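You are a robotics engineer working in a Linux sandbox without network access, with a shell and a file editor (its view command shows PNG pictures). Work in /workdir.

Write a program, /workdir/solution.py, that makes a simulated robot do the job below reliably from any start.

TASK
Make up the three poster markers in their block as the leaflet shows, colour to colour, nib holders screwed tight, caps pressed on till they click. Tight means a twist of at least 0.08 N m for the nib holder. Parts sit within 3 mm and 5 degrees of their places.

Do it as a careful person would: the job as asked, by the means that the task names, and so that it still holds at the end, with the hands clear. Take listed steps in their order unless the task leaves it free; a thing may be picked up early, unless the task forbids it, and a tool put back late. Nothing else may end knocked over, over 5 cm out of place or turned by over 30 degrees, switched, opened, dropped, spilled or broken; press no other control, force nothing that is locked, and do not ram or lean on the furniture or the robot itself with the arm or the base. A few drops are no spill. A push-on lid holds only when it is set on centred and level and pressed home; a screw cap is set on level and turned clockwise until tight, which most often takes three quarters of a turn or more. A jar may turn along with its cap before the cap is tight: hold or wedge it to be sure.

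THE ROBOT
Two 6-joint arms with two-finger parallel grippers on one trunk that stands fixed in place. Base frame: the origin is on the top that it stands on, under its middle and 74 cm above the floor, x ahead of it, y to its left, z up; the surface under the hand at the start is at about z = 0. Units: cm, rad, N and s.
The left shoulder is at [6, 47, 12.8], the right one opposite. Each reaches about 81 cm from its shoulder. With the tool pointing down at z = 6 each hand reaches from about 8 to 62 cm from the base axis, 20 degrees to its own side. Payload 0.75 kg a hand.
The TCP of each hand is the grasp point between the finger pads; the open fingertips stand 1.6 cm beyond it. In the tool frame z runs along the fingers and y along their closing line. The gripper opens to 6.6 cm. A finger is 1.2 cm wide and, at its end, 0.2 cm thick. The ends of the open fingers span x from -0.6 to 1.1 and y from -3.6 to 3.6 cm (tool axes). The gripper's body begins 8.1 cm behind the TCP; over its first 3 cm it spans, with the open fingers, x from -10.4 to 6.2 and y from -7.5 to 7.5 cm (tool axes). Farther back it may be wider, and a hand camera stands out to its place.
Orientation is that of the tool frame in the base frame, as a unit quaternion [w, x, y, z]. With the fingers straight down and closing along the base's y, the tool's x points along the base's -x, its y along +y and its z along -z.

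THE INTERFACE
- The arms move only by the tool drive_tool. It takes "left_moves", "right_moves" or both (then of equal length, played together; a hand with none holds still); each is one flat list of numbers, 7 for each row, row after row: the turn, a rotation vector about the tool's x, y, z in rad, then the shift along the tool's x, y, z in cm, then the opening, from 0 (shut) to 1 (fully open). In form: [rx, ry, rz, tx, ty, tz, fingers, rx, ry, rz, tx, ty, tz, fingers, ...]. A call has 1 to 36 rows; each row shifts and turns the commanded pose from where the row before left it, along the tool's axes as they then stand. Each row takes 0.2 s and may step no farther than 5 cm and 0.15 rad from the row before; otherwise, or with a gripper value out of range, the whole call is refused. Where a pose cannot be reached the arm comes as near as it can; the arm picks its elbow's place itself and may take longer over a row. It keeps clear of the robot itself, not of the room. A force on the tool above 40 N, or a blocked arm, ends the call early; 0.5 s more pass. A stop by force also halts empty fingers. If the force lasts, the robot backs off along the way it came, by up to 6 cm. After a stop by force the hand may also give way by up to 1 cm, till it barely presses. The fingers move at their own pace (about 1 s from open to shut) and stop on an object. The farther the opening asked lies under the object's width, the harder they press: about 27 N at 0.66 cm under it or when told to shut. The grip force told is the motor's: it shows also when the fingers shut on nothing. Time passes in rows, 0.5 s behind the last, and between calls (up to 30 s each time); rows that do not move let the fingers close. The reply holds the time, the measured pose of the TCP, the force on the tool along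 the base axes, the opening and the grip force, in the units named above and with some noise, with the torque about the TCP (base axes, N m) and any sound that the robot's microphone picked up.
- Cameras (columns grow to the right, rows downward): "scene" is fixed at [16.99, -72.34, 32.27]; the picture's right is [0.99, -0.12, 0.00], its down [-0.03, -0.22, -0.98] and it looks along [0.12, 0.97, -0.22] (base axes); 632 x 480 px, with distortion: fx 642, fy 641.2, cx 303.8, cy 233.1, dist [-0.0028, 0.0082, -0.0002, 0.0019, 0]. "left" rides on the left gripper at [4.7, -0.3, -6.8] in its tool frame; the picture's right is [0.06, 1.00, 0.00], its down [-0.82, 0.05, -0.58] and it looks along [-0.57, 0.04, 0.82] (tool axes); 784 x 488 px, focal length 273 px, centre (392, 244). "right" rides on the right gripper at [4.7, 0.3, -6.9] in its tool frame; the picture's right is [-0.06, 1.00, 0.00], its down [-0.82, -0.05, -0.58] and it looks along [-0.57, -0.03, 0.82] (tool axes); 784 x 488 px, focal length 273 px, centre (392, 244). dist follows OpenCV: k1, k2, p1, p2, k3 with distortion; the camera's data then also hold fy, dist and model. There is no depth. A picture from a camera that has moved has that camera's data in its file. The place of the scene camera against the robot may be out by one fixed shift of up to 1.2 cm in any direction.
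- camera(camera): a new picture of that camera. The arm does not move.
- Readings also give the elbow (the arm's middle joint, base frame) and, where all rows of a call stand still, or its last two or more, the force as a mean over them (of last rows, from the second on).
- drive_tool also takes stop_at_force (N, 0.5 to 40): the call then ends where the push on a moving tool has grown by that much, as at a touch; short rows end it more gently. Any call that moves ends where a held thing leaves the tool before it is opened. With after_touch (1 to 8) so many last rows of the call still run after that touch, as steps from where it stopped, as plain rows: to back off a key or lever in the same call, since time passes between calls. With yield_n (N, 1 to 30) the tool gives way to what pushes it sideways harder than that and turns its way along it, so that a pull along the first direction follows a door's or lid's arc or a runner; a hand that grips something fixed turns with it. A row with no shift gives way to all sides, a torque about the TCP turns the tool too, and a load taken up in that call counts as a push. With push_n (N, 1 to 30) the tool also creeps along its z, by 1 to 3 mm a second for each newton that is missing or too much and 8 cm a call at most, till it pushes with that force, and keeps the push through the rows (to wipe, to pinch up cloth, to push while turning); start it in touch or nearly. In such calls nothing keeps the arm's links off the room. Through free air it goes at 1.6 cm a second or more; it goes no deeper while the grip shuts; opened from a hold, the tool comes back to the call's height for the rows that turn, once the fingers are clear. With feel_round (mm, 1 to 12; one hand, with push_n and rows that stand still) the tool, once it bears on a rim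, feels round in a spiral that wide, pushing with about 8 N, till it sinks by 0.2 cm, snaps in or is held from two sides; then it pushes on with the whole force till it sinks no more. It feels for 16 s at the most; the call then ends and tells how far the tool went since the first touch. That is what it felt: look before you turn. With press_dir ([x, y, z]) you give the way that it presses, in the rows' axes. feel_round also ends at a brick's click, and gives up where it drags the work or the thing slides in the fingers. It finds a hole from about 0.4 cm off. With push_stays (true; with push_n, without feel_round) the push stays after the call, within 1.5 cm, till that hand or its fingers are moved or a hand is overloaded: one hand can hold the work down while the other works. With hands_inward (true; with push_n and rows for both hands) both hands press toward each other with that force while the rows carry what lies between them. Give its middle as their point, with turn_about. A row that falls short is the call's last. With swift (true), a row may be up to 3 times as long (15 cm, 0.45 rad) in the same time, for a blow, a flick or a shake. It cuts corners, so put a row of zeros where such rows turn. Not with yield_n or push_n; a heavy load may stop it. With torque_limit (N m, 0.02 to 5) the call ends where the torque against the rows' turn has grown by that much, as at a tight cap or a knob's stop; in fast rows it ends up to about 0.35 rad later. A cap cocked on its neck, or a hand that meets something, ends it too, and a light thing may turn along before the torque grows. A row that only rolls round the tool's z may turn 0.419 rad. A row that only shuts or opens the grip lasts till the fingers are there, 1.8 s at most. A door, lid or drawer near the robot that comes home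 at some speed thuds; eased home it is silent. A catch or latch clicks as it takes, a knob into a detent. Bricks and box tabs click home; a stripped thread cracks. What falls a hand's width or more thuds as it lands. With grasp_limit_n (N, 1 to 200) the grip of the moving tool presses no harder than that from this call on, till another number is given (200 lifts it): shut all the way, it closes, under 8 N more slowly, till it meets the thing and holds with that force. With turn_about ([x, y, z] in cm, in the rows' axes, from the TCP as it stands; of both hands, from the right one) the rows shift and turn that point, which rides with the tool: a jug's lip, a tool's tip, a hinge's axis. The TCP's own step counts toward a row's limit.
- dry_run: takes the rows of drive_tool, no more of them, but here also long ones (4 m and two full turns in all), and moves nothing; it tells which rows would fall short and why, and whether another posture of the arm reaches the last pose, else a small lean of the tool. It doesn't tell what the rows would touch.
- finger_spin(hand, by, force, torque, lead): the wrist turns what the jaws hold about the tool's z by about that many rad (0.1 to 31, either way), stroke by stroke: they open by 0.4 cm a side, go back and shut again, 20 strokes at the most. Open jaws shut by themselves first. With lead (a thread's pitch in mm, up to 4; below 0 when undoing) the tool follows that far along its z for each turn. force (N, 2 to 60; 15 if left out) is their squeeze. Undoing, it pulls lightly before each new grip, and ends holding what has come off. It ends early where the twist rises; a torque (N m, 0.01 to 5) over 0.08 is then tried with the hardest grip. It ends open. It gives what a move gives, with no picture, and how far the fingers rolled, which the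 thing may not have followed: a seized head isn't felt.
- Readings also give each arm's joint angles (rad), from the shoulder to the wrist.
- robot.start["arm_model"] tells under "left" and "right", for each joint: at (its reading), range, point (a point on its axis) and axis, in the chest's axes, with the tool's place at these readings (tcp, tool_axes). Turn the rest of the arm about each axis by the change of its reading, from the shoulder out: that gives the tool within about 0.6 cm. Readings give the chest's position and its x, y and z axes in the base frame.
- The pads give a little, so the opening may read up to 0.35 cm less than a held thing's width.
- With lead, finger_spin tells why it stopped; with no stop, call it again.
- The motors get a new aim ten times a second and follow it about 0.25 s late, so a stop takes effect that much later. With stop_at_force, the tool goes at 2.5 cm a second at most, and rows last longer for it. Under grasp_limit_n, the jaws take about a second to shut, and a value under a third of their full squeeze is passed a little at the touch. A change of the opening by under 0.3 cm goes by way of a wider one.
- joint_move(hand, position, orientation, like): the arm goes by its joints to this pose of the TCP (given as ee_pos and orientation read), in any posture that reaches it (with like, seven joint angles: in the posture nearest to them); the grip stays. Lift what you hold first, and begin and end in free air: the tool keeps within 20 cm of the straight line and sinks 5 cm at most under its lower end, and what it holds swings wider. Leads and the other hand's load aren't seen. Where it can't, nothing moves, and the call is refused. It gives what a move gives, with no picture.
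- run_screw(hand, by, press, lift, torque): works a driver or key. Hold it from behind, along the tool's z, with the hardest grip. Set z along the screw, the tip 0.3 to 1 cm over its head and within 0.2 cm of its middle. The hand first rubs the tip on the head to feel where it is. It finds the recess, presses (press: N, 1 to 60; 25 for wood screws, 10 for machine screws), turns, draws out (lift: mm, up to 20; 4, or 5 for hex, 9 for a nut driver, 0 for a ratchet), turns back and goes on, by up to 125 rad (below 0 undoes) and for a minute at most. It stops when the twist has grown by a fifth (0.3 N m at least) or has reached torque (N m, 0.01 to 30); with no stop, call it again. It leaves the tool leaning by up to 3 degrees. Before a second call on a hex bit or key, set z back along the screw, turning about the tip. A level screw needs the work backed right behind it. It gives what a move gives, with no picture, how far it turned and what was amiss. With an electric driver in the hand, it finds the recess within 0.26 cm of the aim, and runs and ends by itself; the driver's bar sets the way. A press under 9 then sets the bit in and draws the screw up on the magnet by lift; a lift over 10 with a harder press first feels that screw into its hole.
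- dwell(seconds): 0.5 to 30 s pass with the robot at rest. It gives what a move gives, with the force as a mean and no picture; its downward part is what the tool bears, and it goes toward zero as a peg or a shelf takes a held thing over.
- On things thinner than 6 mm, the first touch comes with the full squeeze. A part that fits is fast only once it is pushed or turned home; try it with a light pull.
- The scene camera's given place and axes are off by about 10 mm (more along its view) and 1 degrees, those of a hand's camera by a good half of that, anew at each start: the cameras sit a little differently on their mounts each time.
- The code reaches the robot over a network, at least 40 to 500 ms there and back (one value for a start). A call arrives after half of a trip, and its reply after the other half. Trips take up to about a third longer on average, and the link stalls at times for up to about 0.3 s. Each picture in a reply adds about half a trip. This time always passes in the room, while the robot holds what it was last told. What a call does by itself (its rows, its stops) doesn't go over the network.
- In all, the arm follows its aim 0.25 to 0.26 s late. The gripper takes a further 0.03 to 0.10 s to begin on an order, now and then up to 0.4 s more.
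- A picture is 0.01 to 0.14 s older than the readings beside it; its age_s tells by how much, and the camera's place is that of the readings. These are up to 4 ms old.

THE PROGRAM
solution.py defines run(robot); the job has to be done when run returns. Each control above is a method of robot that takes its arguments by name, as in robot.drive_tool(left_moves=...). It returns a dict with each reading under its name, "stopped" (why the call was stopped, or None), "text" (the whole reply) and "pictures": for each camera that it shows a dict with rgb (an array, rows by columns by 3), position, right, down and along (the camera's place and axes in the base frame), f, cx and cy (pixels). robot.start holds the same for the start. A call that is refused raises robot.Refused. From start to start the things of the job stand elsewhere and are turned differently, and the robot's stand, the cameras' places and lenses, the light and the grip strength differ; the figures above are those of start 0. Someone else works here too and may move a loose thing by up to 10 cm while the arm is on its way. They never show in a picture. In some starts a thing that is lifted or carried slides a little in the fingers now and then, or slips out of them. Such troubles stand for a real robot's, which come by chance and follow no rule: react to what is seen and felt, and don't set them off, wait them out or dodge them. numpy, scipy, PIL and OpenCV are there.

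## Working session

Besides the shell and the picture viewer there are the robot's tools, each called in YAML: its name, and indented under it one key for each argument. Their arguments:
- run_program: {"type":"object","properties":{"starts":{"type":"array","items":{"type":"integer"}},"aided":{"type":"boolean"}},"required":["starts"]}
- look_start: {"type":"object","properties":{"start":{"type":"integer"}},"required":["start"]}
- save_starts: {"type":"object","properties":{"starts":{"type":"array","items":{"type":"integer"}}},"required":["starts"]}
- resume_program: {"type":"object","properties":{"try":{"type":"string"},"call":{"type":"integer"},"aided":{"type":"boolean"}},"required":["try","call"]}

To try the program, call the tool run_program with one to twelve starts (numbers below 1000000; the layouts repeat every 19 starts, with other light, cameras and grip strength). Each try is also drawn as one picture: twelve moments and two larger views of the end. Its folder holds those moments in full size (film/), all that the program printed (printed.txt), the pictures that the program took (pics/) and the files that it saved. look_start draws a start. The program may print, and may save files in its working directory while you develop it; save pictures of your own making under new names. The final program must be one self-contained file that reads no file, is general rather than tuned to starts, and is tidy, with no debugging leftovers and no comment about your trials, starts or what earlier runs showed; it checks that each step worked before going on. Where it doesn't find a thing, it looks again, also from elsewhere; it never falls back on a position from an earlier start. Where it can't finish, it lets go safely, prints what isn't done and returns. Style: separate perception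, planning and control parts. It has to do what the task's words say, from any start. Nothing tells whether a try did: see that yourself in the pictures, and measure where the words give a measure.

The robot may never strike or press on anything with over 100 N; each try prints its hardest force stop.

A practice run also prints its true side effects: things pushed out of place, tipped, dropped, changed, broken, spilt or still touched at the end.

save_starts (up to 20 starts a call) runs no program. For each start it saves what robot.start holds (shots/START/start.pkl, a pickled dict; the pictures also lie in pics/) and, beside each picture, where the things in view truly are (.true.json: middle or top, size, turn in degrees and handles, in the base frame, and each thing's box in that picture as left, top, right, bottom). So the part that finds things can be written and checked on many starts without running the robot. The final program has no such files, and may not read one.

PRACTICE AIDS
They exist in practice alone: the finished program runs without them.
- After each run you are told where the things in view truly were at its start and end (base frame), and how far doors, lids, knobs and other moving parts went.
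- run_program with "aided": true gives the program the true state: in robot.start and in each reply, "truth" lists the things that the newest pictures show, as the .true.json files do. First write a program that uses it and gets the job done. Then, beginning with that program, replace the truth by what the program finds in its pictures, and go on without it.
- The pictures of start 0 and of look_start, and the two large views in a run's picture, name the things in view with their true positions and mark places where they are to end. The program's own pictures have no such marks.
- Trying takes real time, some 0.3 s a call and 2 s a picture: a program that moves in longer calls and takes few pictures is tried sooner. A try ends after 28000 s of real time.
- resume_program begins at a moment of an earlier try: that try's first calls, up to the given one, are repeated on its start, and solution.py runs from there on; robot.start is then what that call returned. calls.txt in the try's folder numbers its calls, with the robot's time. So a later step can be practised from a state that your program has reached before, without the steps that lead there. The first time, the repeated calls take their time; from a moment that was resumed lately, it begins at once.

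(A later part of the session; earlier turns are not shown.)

run_program:
  starts: [49,50,51,52,53,54,55,56]
  aided: true

```text
start 49: the program ran to its end; ended at 62 s after 31 calls; force stops 0; side effects: none; picture: runs/016_start49/film.png
truly, at the start (base frame, cm): marker block middle [12.0, 13.0, 1.7], turned 178.0 degrees; marker barrel middle [29.3, 33.5, 1.1], turned -74.0 degrees; ink cartridge middle [35.0, -15.6, 6.4], turned -118.0 degrees; marker barrel middle [35.3, 23.4, 1.1], turned -90.0 degrees; ink cartridge middle [32.9, -19.6, 6.4], turned -118.0 degrees; marker barrel middle [14.4, 29.0, 1.1], turned -114.0 degrees; ink cartridge middle [37.1, -11.6, 6.4], turned -118.0 degrees; nib holder middle [24.1, -11.9, 2.7], turned -10.0 degrees; marker cap middle [18.6, 22.0, 1.6], turned 91.0 degrees; nib holder middle [24.5, 1.4, 2.7], turned -116.0 degrees; marker cap middle [42.9, -28.1, 1.6], turned 48.0 degrees; nib holder middle [17.6, 3.6, 2.7], turned 34.0 degrees; marker cap middle [40.6, 1.8, 1.6], turned -6.0 degrees; cartridge holder middle [35.0, -15.6, 2.0], turned -118.0 degrees; marker leaflet middle [57.7, 0.2, 13.3], turned -89.0 degrees; memo cube middle [31.0, -32.0, 2.5], turned -94.0 degrees
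truly, at the end (base frame, cm): marker block middle [12.0, 13.0, 1.7], turned 178.0 degrees; marker barrel middle [29.3, 33.5, 1.1], turned -74.0 degrees; ink cartridge middle [35.0, -15.6, 6.4], turned -118.0 degrees; marker barrel middle [35.3, 23.4, 1.1], turned -90.0 degrees; ink cartridge middle [32.9, -19.6, 6.4], turned -118.0 degrees; marker barrel middle [14.4, 29.0, 1.1], turned -114.0 degrees; ink cartridge middle [37.1, -11.6, 6.4], turned -118.0 degrees; nib holder middle [24.1, -11.9, 2.7], turned -10.0 degrees; marker cap middle [18.6, 22.0, 1.6], turned 91.0 degrees; nib holder middle [24.5, 1.4, 2.7], turned -116.0 degrees; marker cap middle [42.9, -28.1, 1.6], turned 48.0 degrees; nib holder middle [17.6, 3.6, 2.7], turned 34.0 degrees; marker cap middle [40.6, 1.8, 1.6], turned -6.0 degrees; memo cube middle [30.5, -41.5, 2.5], turned -96.0 degrees; memo cube middle [21.0, -41.0, 2.5], turned -85.0 degrees; memo cube middle [31.0, -32.0, 2.5], turned -94.0 degrees

start 50: the program ran to its end; ended at 58 s after 31 calls; force stops 0; side effects: none; picture: runs/016_start50/film.png
truly, at the start (base frame, cm): marker block middle [19.4, -1.1, 1.7], turned 5.0 degrees; marker barrel middle [37.7, 30.1, 1.1], turned -107.0 degrees; ink cartridge middle [36.2, -23.0, 6.4], turned -87.0 degrees; marker barrel middle [21.4, 16.4, 1.1], turned -76.0 degrees; ink cartridge middle [36.5, -27.5, 6.4], turned -87.0 degrees; marker barrel middle [19.7, 24.7, 1.1], turned -105.0 degrees; ink cartridge middle [36.0, -18.5, 6.4], turned -87.0 degrees; nib holder middle [37.2, -3.8, 2.7], turned 131.0 degrees; marker cap middle [19.8, 7.6, 1.6], turned 42.0 degrees; nib holder middle [32.6, 8.8, 2.7], turned 124.0 degrees; marker cap middle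 [15.7, -13.9, 1.6], turned 58.0 degrees; nib holder middle [22.3, -17.8, 2.7], turned 61.0 degrees; marker cap middle [25.1, -12.3, 1.6], turned -57.0 degrees; cartridge holder middle [36.2, -23.0, 2.0], turned -87.0 degrees; marker leaflet middle [54.8, 3.5, 13.3], turned -101.0 degrees; memo cube middle [31.0, -37.0, 2.5], turned -94.0 degrees
truly, at the end (base frame, cm): marker block middle [19.4, -1.1, 1.7], turned 5.0 degrees; marker barrel middle [37.7, 30.1, 1.1], turned -107.0 degrees; ink cartridge middle [36.2, -23.0, 6.4], turned -87.0 degrees; marker barrel middle [21.4, 16.4, 1.1], turned -76.0 degrees; ink cartridge middle [36.5, -27.5, 6.4], turned -87.0 degrees; marker barrel middle [19.7, 24.7, 1.1], turned -105.0 degrees; ink cartridge middle [36.0, -18.5, 6.4], turned -87.0 degrees; nib holder middle [37.2, -3.8, 2.7], turned 131.0 degrees; marker cap middle [19.8, 7.6, 1.6], turned 42.0 degrees; nib holder middle [32.6, 8.8, 2.7], turned 124.0 degrees; marker cap middle [15.7, -13.9, 1.6], turned 58.0 degrees; nib holder middle [22.3, -17.8, 2.7], turned 61.0 degrees; marker cap middle [25.1, -12.3, 1.6], turned -57.0 degrees; memo cube middle [31.0, -37.0, 2.5], turned -94.0 degrees; memo cube middle [30.5, -46.5, 2.5], turned -96.0 degrees; memo cube middle [21.5, -36.5, 2.5], turned -87.0 degrees

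start 51: the program ran to its end; ended at 60 s after 31 calls; force stops 0; side effects: none; picture: runs/016_start51/film.png
truly, at the start (base frame, cm): marker block middle [27.5, 6.9, 1.7], turned 164.0 degrees; marker barrel middle [14.6, 35.0, 1.1], turned -95.0 degrees; ink cartridge middle [26.3, -9.5, 6.4], turned -99.0 degrees; marker barrel middle [35.3, 25.4, 1.1], turned -119.0 degrees; ink cartridge middle [25.6, -14.0, 6.4], turned -99.0 degrees; marker barrel middle [20.0, 25.9, 1.1], turned -86.0 degrees; ink cartridge middle [27.1, -5.1, 6.4], turned -99.0 degrees; nib holder middle [12.8, -5.9, 2.7], turned 11.0 degrees; marker cap middle [10.0, 3.1, 1.6], turned -132.0 degrees; nib holder middle [45.7, -8.5, 2.7], turned -75.0 degrees; marker cap middle [18.8, -11.8, 1.6], turned -152.0 degrees; nib holder middle [44.8, -21.9, 2.7], turned -62.0 degrees; marker cap middle [10.1, -14.1, 1.6], turned -172.0 degrees; cartridge holder middle [26.3, -9.5, 2.0], turned -99.0 degrees; memo cube middle [31.0, -27.0, 2.5], turned -94.0 degrees; memo cube middle [21.5, -26.5, 2.5], turned -87.0 degrees
truly, at the end (base frame, cm): marker block middle [27.5, 6.9, 1.7], turned 164.0 degrees; marker barrel middle [14.6, 35.0, 1.1], turned -95.0 degrees; ink cartridge middle [26.3, -9.5, 6.4], turned -99.0 degrees; marker barrel middle [35.3, 25.4, 1.1], turned -119.0 degrees; ink cartridge middle [25.6, -14.0, 6.4], turned -99.0 degrees; marker barrel middle [20.0, 25.9, 1.1], turned -86.0 degrees; ink cartridge middle [27.1, -5.1, 6.4], turned -99.0 degrees; nib holder middle [12.8, -5.9, 2.7], turned 11.0 degrees; marker cap middle [10.0, 3.1, 1.6], turned -132.0 degrees; nib holder middle [45.7, -8.5, 2.7], turned -75.0 degrees; marker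 cap middle [18.8, -11.8, 1.6], turned -152.0 degrees; nib holder middle [44.8, -21.9, 2.7], turned -62.0 degrees; marker cap middle [10.1, -14.1, 1.6], turned -172.0 degrees; memo cube middle [30.5, -36.5, 2.5], turned -96.0 degrees; memo cube middle [21.0, -36.0, 2.5], turned -85.0 degrees; divider middle [36.6, -51.0, 2.3], turned -90.0 degrees

start 52: the program ran to its end; ended at 58 s after 31 calls; force stops 0; side effects: none; picture: runs/016_start52/film.png
truly, at the start (base frame, cm): marker block middle [28.6, 13.5, 1.7], turned 165.0 degrees; marker barrel middle [15.4, 31.7, 1.1], turned -103.0 degrees; ink cartridge middle [35.2, -12.4, 6.4], turned -100.0 degrees; marker barrel middle [29.7, 23.8, 1.1], turned -105.0 degrees; ink cartridge middle [34.5, -16.8, 6.4], turned -100.0 degrees; marker barrel middle [34.5, 31.9, 1.1], turned -126.0 degrees; ink cartridge middle [36.0, -8.0, 6.4], turned -100.0 degrees; nib holder middle [20.9, -2.3, 2.7], turned 111.0 degrees; marker cap middle [12.4, -18.8, 1.6], turned 61.0 degrees; nib holder middle [28.0, -2.4, 2.7], turned -21.0 degrees; marker cap middle [47.1, -12.3, 1.6], turned 1.0 degrees; nib holder middle [33.3, 2.7, 2.7], turned -136.0 degrees; marker cap middle [21.7, -14.7, 1.6], turned 42.0 degrees; cartridge holder middle [35.2, -12.4, 2.0], turned -100.0 degrees; memo cube middle [31.0, -27.0, 2.5], turned -94.0 degrees; marker leaflet middle [51.7, 16.0, 13.3], turned -92.0 degrees
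truly, at the end (base frame, cm): marker block middle [28.6, 13.5, 1.7], turned 165.0 degrees; ink cartridge middle [35.2, -12.4, 6.4], turned -100.0 degrees; marker barrel middle [29.7, 23.8, 1.1], turned -105.0 degrees; ink cartridge middle [34.5, -16.8, 6.4], turned -100.0 degrees; marker barrel middle [34.5, 31.9, 1.1], turned -126.0 degrees; ink cartridge middle [36.0, -8.0, 6.4], turned -100.0 degrees; nib holder middle [20.9, -2.3, 2.7], turned 111.0 degrees; marker cap middle [12.4, -18.8, 1.6], turned 61.0 degrees; nib holder middle [28.0, -2.4, 2.7], turned -21.0 degrees; marker cap middle [47.1, -12.3, 1.6], turned 1.0 degrees; nib holder middle [33.3, 2.7, 2.7], turned -136.0 degrees; marker cap middle [21.7, -14.7, 1.6], turned 42.0 degrees; memo cube middle [30.5, -36.5, 2.5], turned -96.0 degrees; memo cube middle [21.0, -36.0, 2.5], turned -85.0 degrees; divider middle [36.6, -51.0, 2.3], turned -90.0 degrees; memo cube middle [31.0, -27.0, 2.5], turned -94.0 degrees

start 53: the program ran to its end; ended at 58 s after 31 calls; force stops 0; side effects: none; picture: runs/016_start53/film.png
truly, at the start (base frame, cm): marker block middle [27.9, 10.7, 1.7], turned -174.0 degrees; marker barrel middle [12.8, 22.7, 1.1], turned -92.0 degrees; ink cartridge middle [36.8, -17.0, 6.4], turned -90.0 degrees; marker barrel middle [31.1, 20.0, 1.1], turned -104.0 degrees; ink cartridge middle [36.9, -21.5, 6.4], turned -90.0 degrees; marker barrel middle [22.1, 30.0, 1.1], turned -110.0 degrees; ink cartridge middle [36.8, -12.5, 6.4], turned -90.0 degrees; nib holder middle [32.2, -4.0, 2.7], turned 128.0 degrees; marker cap middle [19.8, -5.3, 1.6], turned 13.0 degrees; nib holder middle [13.8, -12.1, 2.7], turned 85.0 degrees; marker cap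 middle [39.5, -33.9, 1.6], turned -169.0 degrees; nib holder middle [38.1, 0.8, 2.7], turned -159.0 degrees; marker cap middle [28.9, -11.2, 1.6], turned -1.0 degrees; cartridge holder middle [36.8, -17.0, 2.0], turned -90.0 degrees; marker leaflet middle [53.9, -0.6, 13.3], turned -93.0 degrees; memo cube middle [31.0, -32.0, 2.5], turned -94.0 degrees
truly, at the end (base frame, cm): marker block middle [27.9, 10.7, 1.7], turned -174.0 degrees; marker barrel middle [12.8, 22.7, 1.1], turned -92.0 degrees; ink cartridge middle [36.8, -17.0, 6.4], turned -90.0 degrees; marker barrel middle [31.1, 20.0, 1.1], turned -104.0 degrees; ink cartridge middle [36.9, -21.5, 6.4], turned -90.0 degrees; marker barrel middle [22.1, 30.0, 1.1], turned -110.0 degrees; ink cartridge middle [36.8, -12.5, 6.4], turned -90.0 degrees; nib holder middle [32.2, -4.0, 2.7], turned 128.0 degrees; marker cap middle [19.8, -5.3, 1.6], turned 13.0 degrees; nib holder middle [13.8, -12.1, 2.7], turned 85.0 degrees; marker cap middle [39.5, -33.9, 1.6], turned -169.0 degrees; nib holder middle [38.1, 0.8, 2.7], turned -159.0 degrees; marker cap middle [28.9, -11.2, 1.6], turned -1.0 degrees; memo cube middle [30.5, -41.5, 2.5], turned -96.0 degrees; memo cube middle [21.0, -41.0, 2.5], turned -85.0 degrees; memo cube middle [31.0, -32.0, 2.5], turned -94.0 degrees

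start 54: the program ran to its end; ended at 68 s after 31 calls; force stops 0; side effects: none; picture: runs/016_start54/film.png
truly, at the start (base frame, cm): marker block middle [14.4, 1.2, 1.7], turned -77.0 degrees; marker barrel middle [26.9, 31.7, 1.1], turned -92.0 degrees; ink cartridge middle [29.5, -13.4, 6.4], turned -88.0 degrees; marker barrel middle [28.2, 14.6, 1.1], turned -122.0 degrees; ink cartridge middle [29.6, -17.9, 6.4], turned -88.0 degrees; marker barrel middle [17.9, 24.1, 1.1], turned -68.0 degrees; ink cartridge middle [29.3, -8.9, 6.4], turned -88.0 degrees; nib holder middle [33.4, -28.1, 2.7], turned 121.0 degrees; marker cap middle [34.7, 4.2, 1.6], turned -175.0 degrees; nib holder middle [30.0, 4.4, 2.7], turned -121.0 degrees; marker cap middle [38.2, -0.4, 1.6], turned 49.0 degrees; nib holder middle [15.9, -28.9, 2.7], turned 69.0 degrees; marker cap middle [36.6, -15.0, 1.6], turned 40.0 degrees; cartridge holder middle [29.5, -13.4, 2.0], turned -88.0 degrees; marker leaflet middle [55.1, -7.2, 13.3], turned -99.0 degrees; memo cube middle [31.0, -37.0, 2.5], turned -94.0 degrees
truly, at the end (base frame, cm): marker block middle [14.4, 1.2, 1.7], turned -77.0 degrees; marker barrel middle [26.9, 31.7, 1.1], turned -92.0 degrees; ink cartridge middle [29.5, -13.4, 6.4], turned -88.0 degrees; marker barrel middle [28.2, 14.6, 1.1], turned -122.0 degrees; ink cartridge middle [29.6, -17.9, 6.4], turned -88.0 degrees; marker barrel middle [17.9, 24.1, 1.1], turned -68.0 degrees; ink cartridge middle [29.3, -8.9, 6.4], turned -88.0 degrees; nib holder middle [33.4, -28.1, 2.7], turned 121.0 degrees; marker cap middle [34.7, 4.2, 1.6], turned -175.0 degrees; nib holder middle [30.0, 4.4, 2.7], turned -121.0 degrees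; marker cap middle [38.2, -0.4, 1.6], turned 49.0 degrees; nib holder middle [15.9, -28.9, 2.7], turned 69.0 degrees; marker cap middle [36.6, -15.0, 1.6], turned 40.0 degrees; memo cube middle [31.0, -37.0, 2.5], turned -94.0 degrees; memo cube middle [30.5, -46.5, 2.5], turned -96.0 degrees; memo cube middle [21.5, -36.5, 2.5], turned -87.0 degrees

start 55: the program ran to its end; ended at 72 s after 31 calls; force stops 0; side effects: none; picture: runs/016_start55/film.png
truly, at the start (base frame, cm): marker block middle [33.5, 3.1, 1.7], turned 82.0 degrees; marker barrel middle [36.0, 34.4, 1.1], turned -110.0 degrees; ink cartridge middle [40.3, -19.4, 6.4], turned -84.0 degrees; marker barrel middle [27.4, 21.9, 1.1], turned -105.0 degrees; ink cartridge middle [40.7, -23.9, 6.4], turned -84.0 degrees; marker barrel middle [22.1, 30.4, 1.1], turned -100.0 degrees; ink cartridge middle [39.8, -14.9, 6.4], turned -84.0 degrees; nib holder middle [18.2, -0.2, 2.7], turned -128.0 degrees; marker cap middle [23.0, -7.0, 1.6], turned 132.0 degrees; nib holder middle [45.2, 15.8, 2.7], turned 30.0 degrees; marker cap middle [7.2, -10.2, 1.6], turned 87.0 degrees; nib holder middle [47.6, -13.5, 2.7], turned -108.0 degrees; marker cap middle [12.3, -15.1, 1.6], turned 118.0 degrees; cartridge holder middle [40.3, -19.4, 2.0], turned -84.0 degrees; memo cube middle [36.0, -32.0, 2.5], turned -94.0 degrees; memo cube middle [26.5, -31.5, 2.5], turned -87.0 degrees
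truly, at the end (base frame, cm): marker block middle [33.5, 3.1, 1.7], turned 82.0 degrees; marker barrel middle [36.0, 34.4, 1.1], turned -110.0 degrees; ink cartridge middle [40.3, -19.4, 6.4], turned -84.0 degrees; marker barrel middle [27.4, 21.9, 1.1], turned -105.0 degrees; ink cartridge middle [40.7, -23.9, 6.4], turned -84.0 degrees; marker barrel middle [22.1, 30.4, 1.1], turned -100.0 degrees; ink cartridge middle [39.8, -14.9, 6.4], turned -84.0 degrees; nib holder middle [18.2, -0.2, 2.7], turned -128.0 degrees; marker cap middle [23.0, -7.0, 1.6], turned 132.0 degrees; nib holder middle [45.2, 15.8, 2.7], turned 30.0 degrees; marker cap middle [7.2, -10.2, 1.6], turned 87.0 degrees; nib holder middle [47.6, -13.5, 2.7], turned -108.0 degrees; marker cap middle [12.3, -15.1, 1.6], turned 118.0 degrees; memo cube middle [26.0, -41.0, 2.5], turned -85.0 degrees; memo cube middle [35.5, -41.5, 2.5], turned -96.0 degrees; memo cube middle [26.5, -31.5, 2.5], turned -87.0 degrees

start 56: the program ran to its end; ended at 65 s after 29 calls; force stops 0; side effects: none; picture: runs/016_start56/film.png
truly, at the start (base frame, cm): marker block middle [12.5, -22.2, 1.7], turned -65.0 degrees; marker barrel middle [17.7, 17.8, 1.1], turned -69.0 degrees; ink cartridge middle [37.7, -21.9, 6.4], turned -100.0 degrees; marker barrel middle [18.4, 7.9, 1.1], turned -80.0 degrees; ink cartridge middle [36.9, -26.4, 6.4], turned -100.0 degrees; marker barrel middle [34.0, 17.6, 1.1], turned -99.0 degrees; ink cartridge middle [38.4, -17.5, 6.4], turned -100.0 degrees; nib holder middle [42.9, -0.4, 2.7], turned -123.0 degrees; marker cap middle [33.3, -7.3, 1.6], turned 136.0 degrees; nib holder middle [32.1, 5.0, 2.7], turned -73.0 degrees; marker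 cap middle [26.3, -14.9, 1.6], turned -116.0 degrees; nib holder middle [25.4, -1.6, 2.7], turned -19.0 degrees; marker cap middle [27.4, -9.2, 1.6], turned -50.0 degrees; cartridge holder middle [37.7, -21.9, 2.0], turned -100.0 degrees; memo cube middle [26.5, -41.5, 2.5], turned -87.0 degrees; memo cube middle [36.0, -42.0, 2.5], turned -94.0 degrees
truly, at the end (base frame, cm): marker block middle [12.5, -22.2, 1.7], turned -65.0 degrees; marker barrel middle [17.7, 17.8, 1.1], turned -69.0 degrees; ink cartridge middle [37.7, -21.9, 6.4], turned -100.0 degrees; marker barrel middle [18.4, 7.9, 1.1], turned -80.0 degrees; ink cartridge middle [36.9, -26.4, 6.4], turned -100.0 degrees; marker barrel middle [34.0, 17.6, 1.1], turned -99.0 degrees; ink cartridge middle [38.4, -17.5, 6.4], turned -100.0 degrees; nib holder middle [42.9, -0.4, 2.7], turned -123.0 degrees; marker cap middle [33.3, -7.3, 1.6], turned 136.0 degrees; nib holder middle [32.1, 5.0, 2.7], turned -73.0 degrees; marker cap middle [26.3, -14.9, 1.6], turned -116.0 degrees; nib holder middle [25.4, -1.6, 2.7], turned -19.0 degrees; marker cap middle [27.4, -9.2, 1.6], turned -50.0 degrees; memo cube middle [26.5, -41.5, 2.5], turned -87.0 degrees; memo cube middle [36.0, -42.0, 2.5], turned -94.0 degrees; memo cube middle [26.0, -51.0, 2.5], turned -85.0 degrees
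```

```bash
cd /workdir && ls && wc -l src/*.py exp/*.py dev.py && cat build.sh
```

```text
build.sh
dev.py
exp
last.sh
mont.py
pics
py
runs
shots
solution.py
src
start0
tools.py
view
   179 src/a_geometry.py
   225 src/b_vision.py
   149 src/c_shapes.py
    81 src/d_finding.py
   329 src/f_planning.py
   142 src/g_arm.py
    41 exp/base.py
   122 exp/common.py
    41 exp/e1.py
    22 exp/e2.py
    37 exp/e3.py
    29 exp/e4.py
    18 exp/e5.py
    40 exp/e6.py
    29 exp/e7.py
    23 exp/e8.py
    28 exp/e9.py
    57 exp/f1.py
    31 exp/f2.py
    35 exp/f3.py
    77 exp/f4.py
    39 exp/f5.py
    11 exp/f6.py
    27 exp/f7.py
    27 exp/f8.py
    18 exp/f9.py
    15 exp/rec.py
     9 exp/s3.py
     9 exp/s4.py
    16 exp/t1.py
     9 exp/t2.py
    11 exp/t3.py
     8 exp/t4.py
    45 dev.py
  1979 total
#!/bin/bash
cd /workdir; cat src/[a-z]_*.py "$@" > solution.py
```

```bash
cd /workdir && cat src/a_geometry.py src/b_vision.py
```

```text
import cv2
import numpy as np
from scipy.spatial.transform import Rotation

# ======================================================================
# Geometry: poses are 4 x 4 matrices, lengths are cm, angles are rad
# ======================================================================

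X, Y, Z = np.eye(3)
DEG = np.pi / 180


def unit(v):
    v = np.asarray(v, float)
    return v / np.maximum(np.linalg.norm(v, axis=-1, keepdims=True), 1e-12)


def norm(v):
    return float(np.linalg.norm(v))


def rot(vector):
    return cv2.Rodrigues(np.asarray(vector, float))[0]


def rotvec(matrix):
    return Rotation.from_matrix(matrix[:3, :3]).as_rotvec()


def pose(position=(0, 0, 0), rotation=None):
    t = np.eye(4)
    t[:3, 3] = position
    if rotation is not None:
        t[:3, :3] = rotation[:3, :3]
    return t


def inv(t):
    return pose(-t[:3, :3].T @ t[:3, 3], t[:3, :3].T)


def apply(t, points):
    return np.asarray(points, float) @ t[:3, :3].T + t[:3, 3]


def twist(x):
    """The pose for six numbers: a shift, then a rotation vector."""
    return pose(x[:3], rot(x[3:6]))


def untwist(t):
    return np.r_[t[:3, 3], rotvec(t)]


def shifted(t, shift):
    return pose(t[:3, 3] + shift, t)


def turned(t, vector, about):
    """The pose t, turned by a rotation vector about a point."""
    r = rot(vector)
    return pose(about + r @ (t[:3, 3] - about), r @ t[:3, :3])


def between(a, b, share):
    return pose(a[:3, 3] + share * (b[:3, 3] - a[:3, 3]),
                a[:3, :3] @ rot(share * rotvec(a[:3, :3].T @ b[:3, :3])))


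def align(a, b):
    """The shortest rotation vector that takes direction a to direction b."""
    axis = np.cross(unit(a), unit(b))
    if norm(axis) < 1e-9 and np.dot(a, b) < 0:
        return np.pi * unit(np.cross(a, X if abs(unit(a)[0]) < 0.9 else Y))
    return unit(axis) * np.arctan2(norm(axis), np.dot(unit(a), unit(b)))


def angle(a, b):
    return norm(align(a, b))


def wrap(a, period=2 * np.pi):
    return (a + period / 2) % period - period / 2


def heading(v):
    return float(np.arctan2(v[1], v[0]))


def swing(a, b, axis):
    """The signed angle about an axis from direction a to direction b."""
    return float(np.arctan2(np.linalg.det([axis, a, b]), a @ b - (a @ axis) * (b @ axis)))


def gauss_newton(residuals, x, rounds=4, step=1e-4):
    """Least squares; returns the solution and its information matrix."""
    x = np.array(x, float)
    for _ in range(rounds):
        r = residuals(x)
        jac = np.stack([(residuals(x + step * e) - r) / step for e in np.eye(len(x))], 1)
        info = jac.T @ jac
        dx = np.linalg.solve(info + 1e-9 * np.eye(len(x)), -jac.T @ r)
        x += dx
        if np.abs(dx).max() < 1e-5:
            break
    return x, info


class Chain:
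    """Kinematics of one arm, from the robot's own description of it."""

    def __init__(self, model, chest):
        self.used = [i for i, axis in enumerate(model["axis"]) if norm(axis) > 0.5]
        self.zero = np.array(model["at"])[self.used]
        self.low, self.high = np.array(model["range"])[self.used].T
        self.points = np.array(model["point"])[self.used] + chest
        self.axes = unit(np.array(model["axis"])[self.used])
        u, _, v = np.linalg.svd(np.array(model["tool_axes"]).T)
        self.tool = pose(np.array(model["tcp"]) + chest, u @ v)
        self.shoulder = self.points[1]

    def frames(self, q):
        """The tool's pose, and a point and the direction of each joint's axis."""
        t, points, axes = np.eye(4), [], []
        for point, axis, turn in zip(self.points, self.axes, q - self.zero):
            points.append(t[:3, :3] @ point + t[:3, 3])
            axes.append(t[:3, :3] @ axis)
            r = rot(axis * turn)
            t = t @ pose(point - r @ point, r)
        return t @ self.tool, np.array(points), np.array(axes)

    def forward(self, q):
        return self.frames(q)[0]

    def jacobian(self, q):
        t, points, axes = self.frames(q)
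        return t, np.vstack([np.cross(axes, t[:3, 3] - points).T, axes.T])

    def inverse(self, goal, q):
        """The joint angles near q that give the goal, or None."""
        q = np.array(q, float)
        scale = np.array([1, 1, 1, 20, 20, 20.0])
        for _ in range(40):
            t, jac = self.jacobian(q)
            error = scale * np.r_[goal[:3, 3] - t[:3, 3], rotvec(goal[:3, :3] @ t[:3, :3].T)]
            if norm(error) < 1e-3:
                return q
            jac = scale[:, None] * jac
            dq = np.linalg.solve(jac.T @ jac + 0.02 * np.eye(6), jac.T @ error)
            q += dq * min(1.0, 0.35 / np.abs(dq).max())
        return None

    def postures(self, goal):
        """The elbow-up joint angles that give the goal, in closed form: none, one or two sets."""
        (base, shoulder, elbow, _, wrist, _), axes = self.points, self.axes
        motion = goal @ inv(self.tool)
        centre = apply(motion, wrist)
        upper, lower = elbow - shoulder, wrist - elbow
        cosine = (norm(centre - shoulder) ** 2 - upper @ upper - lower @ lower) / (2 * norm(upper) * norm(lower))
        if abs(cosine) > 1:
            return []
        waist = swing(wrist - base, centre - base, axes[0])
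        bend = np.arccos(cosine) - swing(upper, lower, axes[2])
        facing, bent = rot(axes[0] * waist), rot(axes[2] * bend)
        lift = swing(upper + bent @ lower, facing.T @ (centre - shoulder), axes[1])
        rest = (facing @ rot(axes[1] * lift) @ bent).T @ motion[:3, :3]
        straight = rot(-axes[4] * self.zero[4]) @ axes[5]
        size, found = np.arccos(np.clip(straight @ rest @ axes[5], -1, 1)), []
        for pitch in (size - self.zero[4], -size - self.zero[4]):
            pitched = rot(axes[4] * pitch)
            twirl = swing(pitched @ axes[5], rest @ axes[5], axes[3])
            roll = swing(axes[4], (rot(axes[3] * twirl) @ pitched).T @ rest @ axes[4], axes[5])
            q = wrap(self.zero + [waist, lift, bend, twirl, pitch, roll])
            if self.margin(q) > 0:
                found.append(q)
        return found

    def margin(self, q):
        return float(min((q - self.low).min(), (self.high - q).min()))


# ======================================================================
# Perception: pictures, colours and the fitting of outlines to edges
# ======================================================================

COLOURS = ("red", "green", "blue")
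GAMMA = 2.2


def ramp(x, low, high):
    return np.clip((x - low) / (high - low), 0, 1)


class View:
    """One picture with its camera's pose (columns: right, down, along)."""

    def __init__(self, picture, camera, balance=(1.0, 1.0, 1.0)):
        self.image = picture["rgb"].astype(np.float32) * np.float32(balance)
        self.height, self.width = self.image.shape[:2]
        self.focal = np.array([picture["f"], picture.get("fy", picture["f"])], float)
        self.centre = np.array([picture["cx"], picture["cy"]], float) - 0.5
        self.camera = camera
        self.hidden = np.zeros((self.height, self.width), bool)
        self.maps = {}

    def pixels(self, local):
        return self.focal * local[..., :2] / np.maximum(local[..., 2:], 0.3) + self.centre

    def project(self, points):
        return self.pixels(apply(inv(self.camera), points))

    def rays(self, uv):
        xy = (np.asarray(uv, float) - self.centre) / self.focal
        return unit(np.concatenate([xy, np.ones_like(xy[..., :1])], -1)) @ self.camera[:3, :3].T

    def on_level(self, uv, z):
        rays, eye = self.rays(uv), self.camera[:3, 3]
        return eye + rays * (z - eye[2]) / np.minimum(rays[..., 2:], -1e-3)

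    def inside(self, uv, border=2):
        return ((uv[..., 0] > border) & (uv[..., 0] < self.width - 1 - border)
                & (uv[..., 1] > border) & (uv[..., 1] < self.height - 1 - border))

    def lookup(self, layer, uv):
        uv = np.rint(uv).astype(int)
        return layer[np.clip(uv[..., 1], 0, self.height - 1), np.clip(uv[..., 0], 0, self.width - 1)]

    def cover(self, hulls, frame, margin=3):
        """The pixels behind convex pieces that are given in some frame."""
        mask = np.zeros((self.height, self.width), np.uint8)
        local = inv(self.camera) @ frame
        for hull in hulls:
            seen = apply(local, hull)
            if seen[:, 2].max() > 0.5:
                corners = cv2.convexHull(np.int32(np.clip(self.pixels(seen), -9000, 9000)))
                cv2.fillConvexPoly(mask, corners, 1)
                cv2.polylines(mask, [corners], True, 1, 2 * margin + 1)
        return mask > 0

    def blobs(self, mask, smallest):
        """The pixels of each connected region, as arrays of (column, row)."""
        count, labels, stats, _ = cv2.connectedComponentsWithStats(mask.astype(np.uint8))
        found = []
        for k in range(1, count):
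            x, y, w, h, area = stats[k]
            if area >= smallest:
                found.append(np.argwhere(labels[y:y + h, x:x + w] == k)[:, ::-1] + [x, y])
        return found

    def layer(self, name):
        """How much each pixel looks like the named material, from 0 to 1."""
        if not self.maps:
            self.maps["log"] = np.log(cv2.GaussianBlur(self.image, (0, 0), 0.7) + 8)
        if name not in self.maps:
            r, g, b = cv2.split(self.maps["log"])
            if name == "red":
                value = ramp(r - g - 0.5 * np.abs(g - b), 0.3, 0.65)
            elif name == "green":
                value = ramp(g - r, 0.1, 0.45) * ramp(g - b, 0.0, 0.2)
            elif name == "blue":
                value = ramp(b - r, 0.25, 0.6) * ramp(b - g, 0.1, 0.35)
            elif name == "tint":
                value = np.max([self.layer(colour) for colour in COLOURS], 0)
            elif name == "white":
                spread = np.maximum(np.maximum(r, g), b) - np.minimum(np.minimum(r, g), b)
                value = ramp(spread, 0.4, 0.2) * ramp(g, 3.85, 4.2)
            else:
                value = g / 0.5 if name == "light" else -g / 0.5
            self.maps[name] = value.astype(np.float32)
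        return self.maps[name]

    def edges(self, uv, normals, material, reach):
        """Seeks along each outward normal for where the material ends.

        Returns the distances in pixels and a weight for each, 0 where there is no edge.
        """
        steps = np.arange(-reach - 3.5, reach + 3.6, 0.5)
        line = uv[:, None] + steps[None, :, None] * normals[:, None]
        along = normals[:, None, ::-1] * [1.0, -1.0]

        def sample(layer):
            grids = [(line + k * along).astype(np.float32) for k in (-1.2, 0, 1.2)]
            return sum(cv2.remap(layer, g, None, cv2.INTER_LINEAR, borderMode=cv2.BORDER_REPLICATE)
                       for g in grids) / 3

        share, colour = sample(self.layer(material)), sample(self.image)
        drop = (share[:, :-8] + share[:, 1:-7] - share[:, 7:-1] - share[:, 8:]) / 2
        change = np.linalg.norm(colour[:, 2:-6] - colour[:, 6:-2], axis=2)
        middle = steps[4:-4]
        score = np.minimum(drop, 1) * np.sqrt(change) * np.exp(-0.5 * (middle / (reach + 0.5)) ** 2)
        score[:, :3] = score[:, -3:] = -1
        rows, best = np.arange(len(uv)), score.argmax(1)
        window = colour[rows[:, None], np.clip(best[:, None] + np.arange(-2, 11), 0, len(steps) - 1)]
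        contrast = window[:, 1:4].mean(1) - window[:, -4:-1].mean(1)
        light = (window / 100) ** GAMMA
        level = np.einsum("nkc,nc->nk", light, unit(light[:, 1:4].mean(1) - light[:, -4:-1].mean(1)))
        slope = level[:, :-2] - level[:, 2:]
        slope = np.maximum(slope - 0.4 * slope.max(1, keepdims=True), 0) + 1e-9
        offset = middle[best] + slope @ np.arange(-2.5, 2.6, 0.5) / slope.sum(1)
        found = uv + offset[:, None] * normals
        weight = ramp(drop[rows, best], 0.2, 0.5) * ramp(np.linalg.norm(contrast, axis=1), 8, 30)
        return offset, weight * self.inside(found, 3) * self.inside(uv, 3)


class Outline:
    """Points on the edges of a model, with the material on their inner side."""

    def __init__(self):
        self.parts = []

    def add(self, points, tangents, outward, material, weight=1.0):
        points = np.atleast_2d(points)
        if len(points):
            self.parts.append((points, np.broadcast_to(tangents, points.shape),
                               np.broadcast_to(outward, points.shape), material, weight))
        return self

    def line(self, a, b, outward, material, count=8, weight=1.0, trim=0.1):
        a, b = np.asarray(a, float), np.asarray(b, float)
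        share = np.linspace(trim, 1 - trim, count)[:, None]
        return self.add(a + share * (b - a), unit(b - a), outward, material, weight)

    def rectangle(self, centre, size, material, count=6, weight=1.0, trim=0.15):
        for u, v, a, b in ((X, Y, size[0], size[1]), (Y, X, size[1], size[0])):
            for side in (-1, 1):
                mid = centre + side * u * a / 2
                self.line(mid - v * b / 2, mid + v * b / 2, side * u, material,
                          max(3, round(count * b / max(size))), weight, trim)
        return self


class Matches:
    """The edges found in one view for the outline of one model."""

    def __init__(self, view, outline, local, reach, hidden=None):
        points, normals, targets, weights = [], [], [], []
        by_material = {}
        for part in outline.parts:
            by_material.setdefault(part[3], []).append(part)
        for material, parts in by_material.items():
            p, tangent, outward = (np.vstack([part[k] for part in parts]) for k in range(3))
            w = np.concatenate([np.full(len(part[0]), part[4]) for part in parts])
            seen = apply(local, p)
            uv = view.pixels(seen)
            n = unit(view.pixels(apply(local, p + 0.01 * tangent)) - uv)[:, ::-1] * [1, -1]
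            n *= np.sign(np.sum(n * (view.pixels(apply(local, p + 0.01 * outward)) - uv), 1))[:, None]
            keep = view.inside(uv, 4) & (seen[:, 2] > 1.5)
            if hidden is not None:
                keep &= ~view.lookup(hidden, uv)
            if not keep.any():
                continue
            offset, weight = view.edges(uv[keep], n[keep], material, reach)
            points.append(p[keep])
            normals.append(n[keep])
            targets.append(uv[keep] + offset[:, None] * n[keep])
            weights.append(weight * w[keep])
        self.view = view
        self.points = np.vstack(points + [np.zeros((0, 3))])
        self.normals = np.vstack(normals + [np.zeros((0, 2))])
        self.targets = np.vstack(targets + [np.zeros((0, 2))])
        self.weights = np.concatenate(weights + [np.zeros(0)])

    def errors(self, local):
        return np.sum((self.view.pixels(apply(local, self.points)) - self.targets) * self.normals, 1)

    def trust(self, local, scale):
        return self.weights / (1 + (self.errors(local) / scale) ** 2) ** 2

    def support(self, local):
        """The share of the outline that lies on edges, and how many points that is."""
        good = float(np.sum(np.minimum(self.weights * 2, 1) * (np.abs(self.errors(local)) < 1.2)))
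        return good / max(len(self.points), 1), good


class Fit:
    """Moves a model till its outline lies on the edges in one or more views.

    sights holds (view, hidden pixels or None); place(x) gives the model's pose in the views'
    frame; shape(eye, k) gives its outline for view k; spread is how far x may stray from zero.
    """

    def __init__(self, sights, place, shape, spread, reaches=(8, 5, 3, 2), x=None):
        spread = np.asarray(spread, float)
        eyes = [inv(view.camera) for view, _ in sights]
        x = np.zeros(len(spread)) if x is None else np.array(x, float)

        def match(reach):
            locals_ = [eye @ place(x) for eye in eyes]
            return [Matches(view, shape(inv(local)[:3, 3], k), local, reach, hidden)
                    for k, ((view, hidden), local) in enumerate(zip(sights, locals_))]

        def residuals(y):
            at = place(y)
            return np.concatenate([w * m.errors(eye @ at) for w, m, eye in zip(weights, matches, eyes)] + [y / spread])

        for reach in reaches:
            matches = match(reach)
            for scale in (reach, reach / 2.5):
                weights = [np.sqrt(m.trust(eye @ place(x), scale)) / max(reach / 3, 0.6) for m, eye in zip(matches, eyes)]
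                x, self.info = gauss_newton(residuals, x, 2)
        self.x, self.pose, self.matches = x, place(x), matches
        self.sigma = np.sqrt(np.diag(np.linalg.inv(self.info)))
        self.count = sum(m.support(eye @ self.pose)[1] for m, eye in zip(matches, eyes))
        self.share = self.count / max(sum(len(m.points) for m in matches), 1)
```

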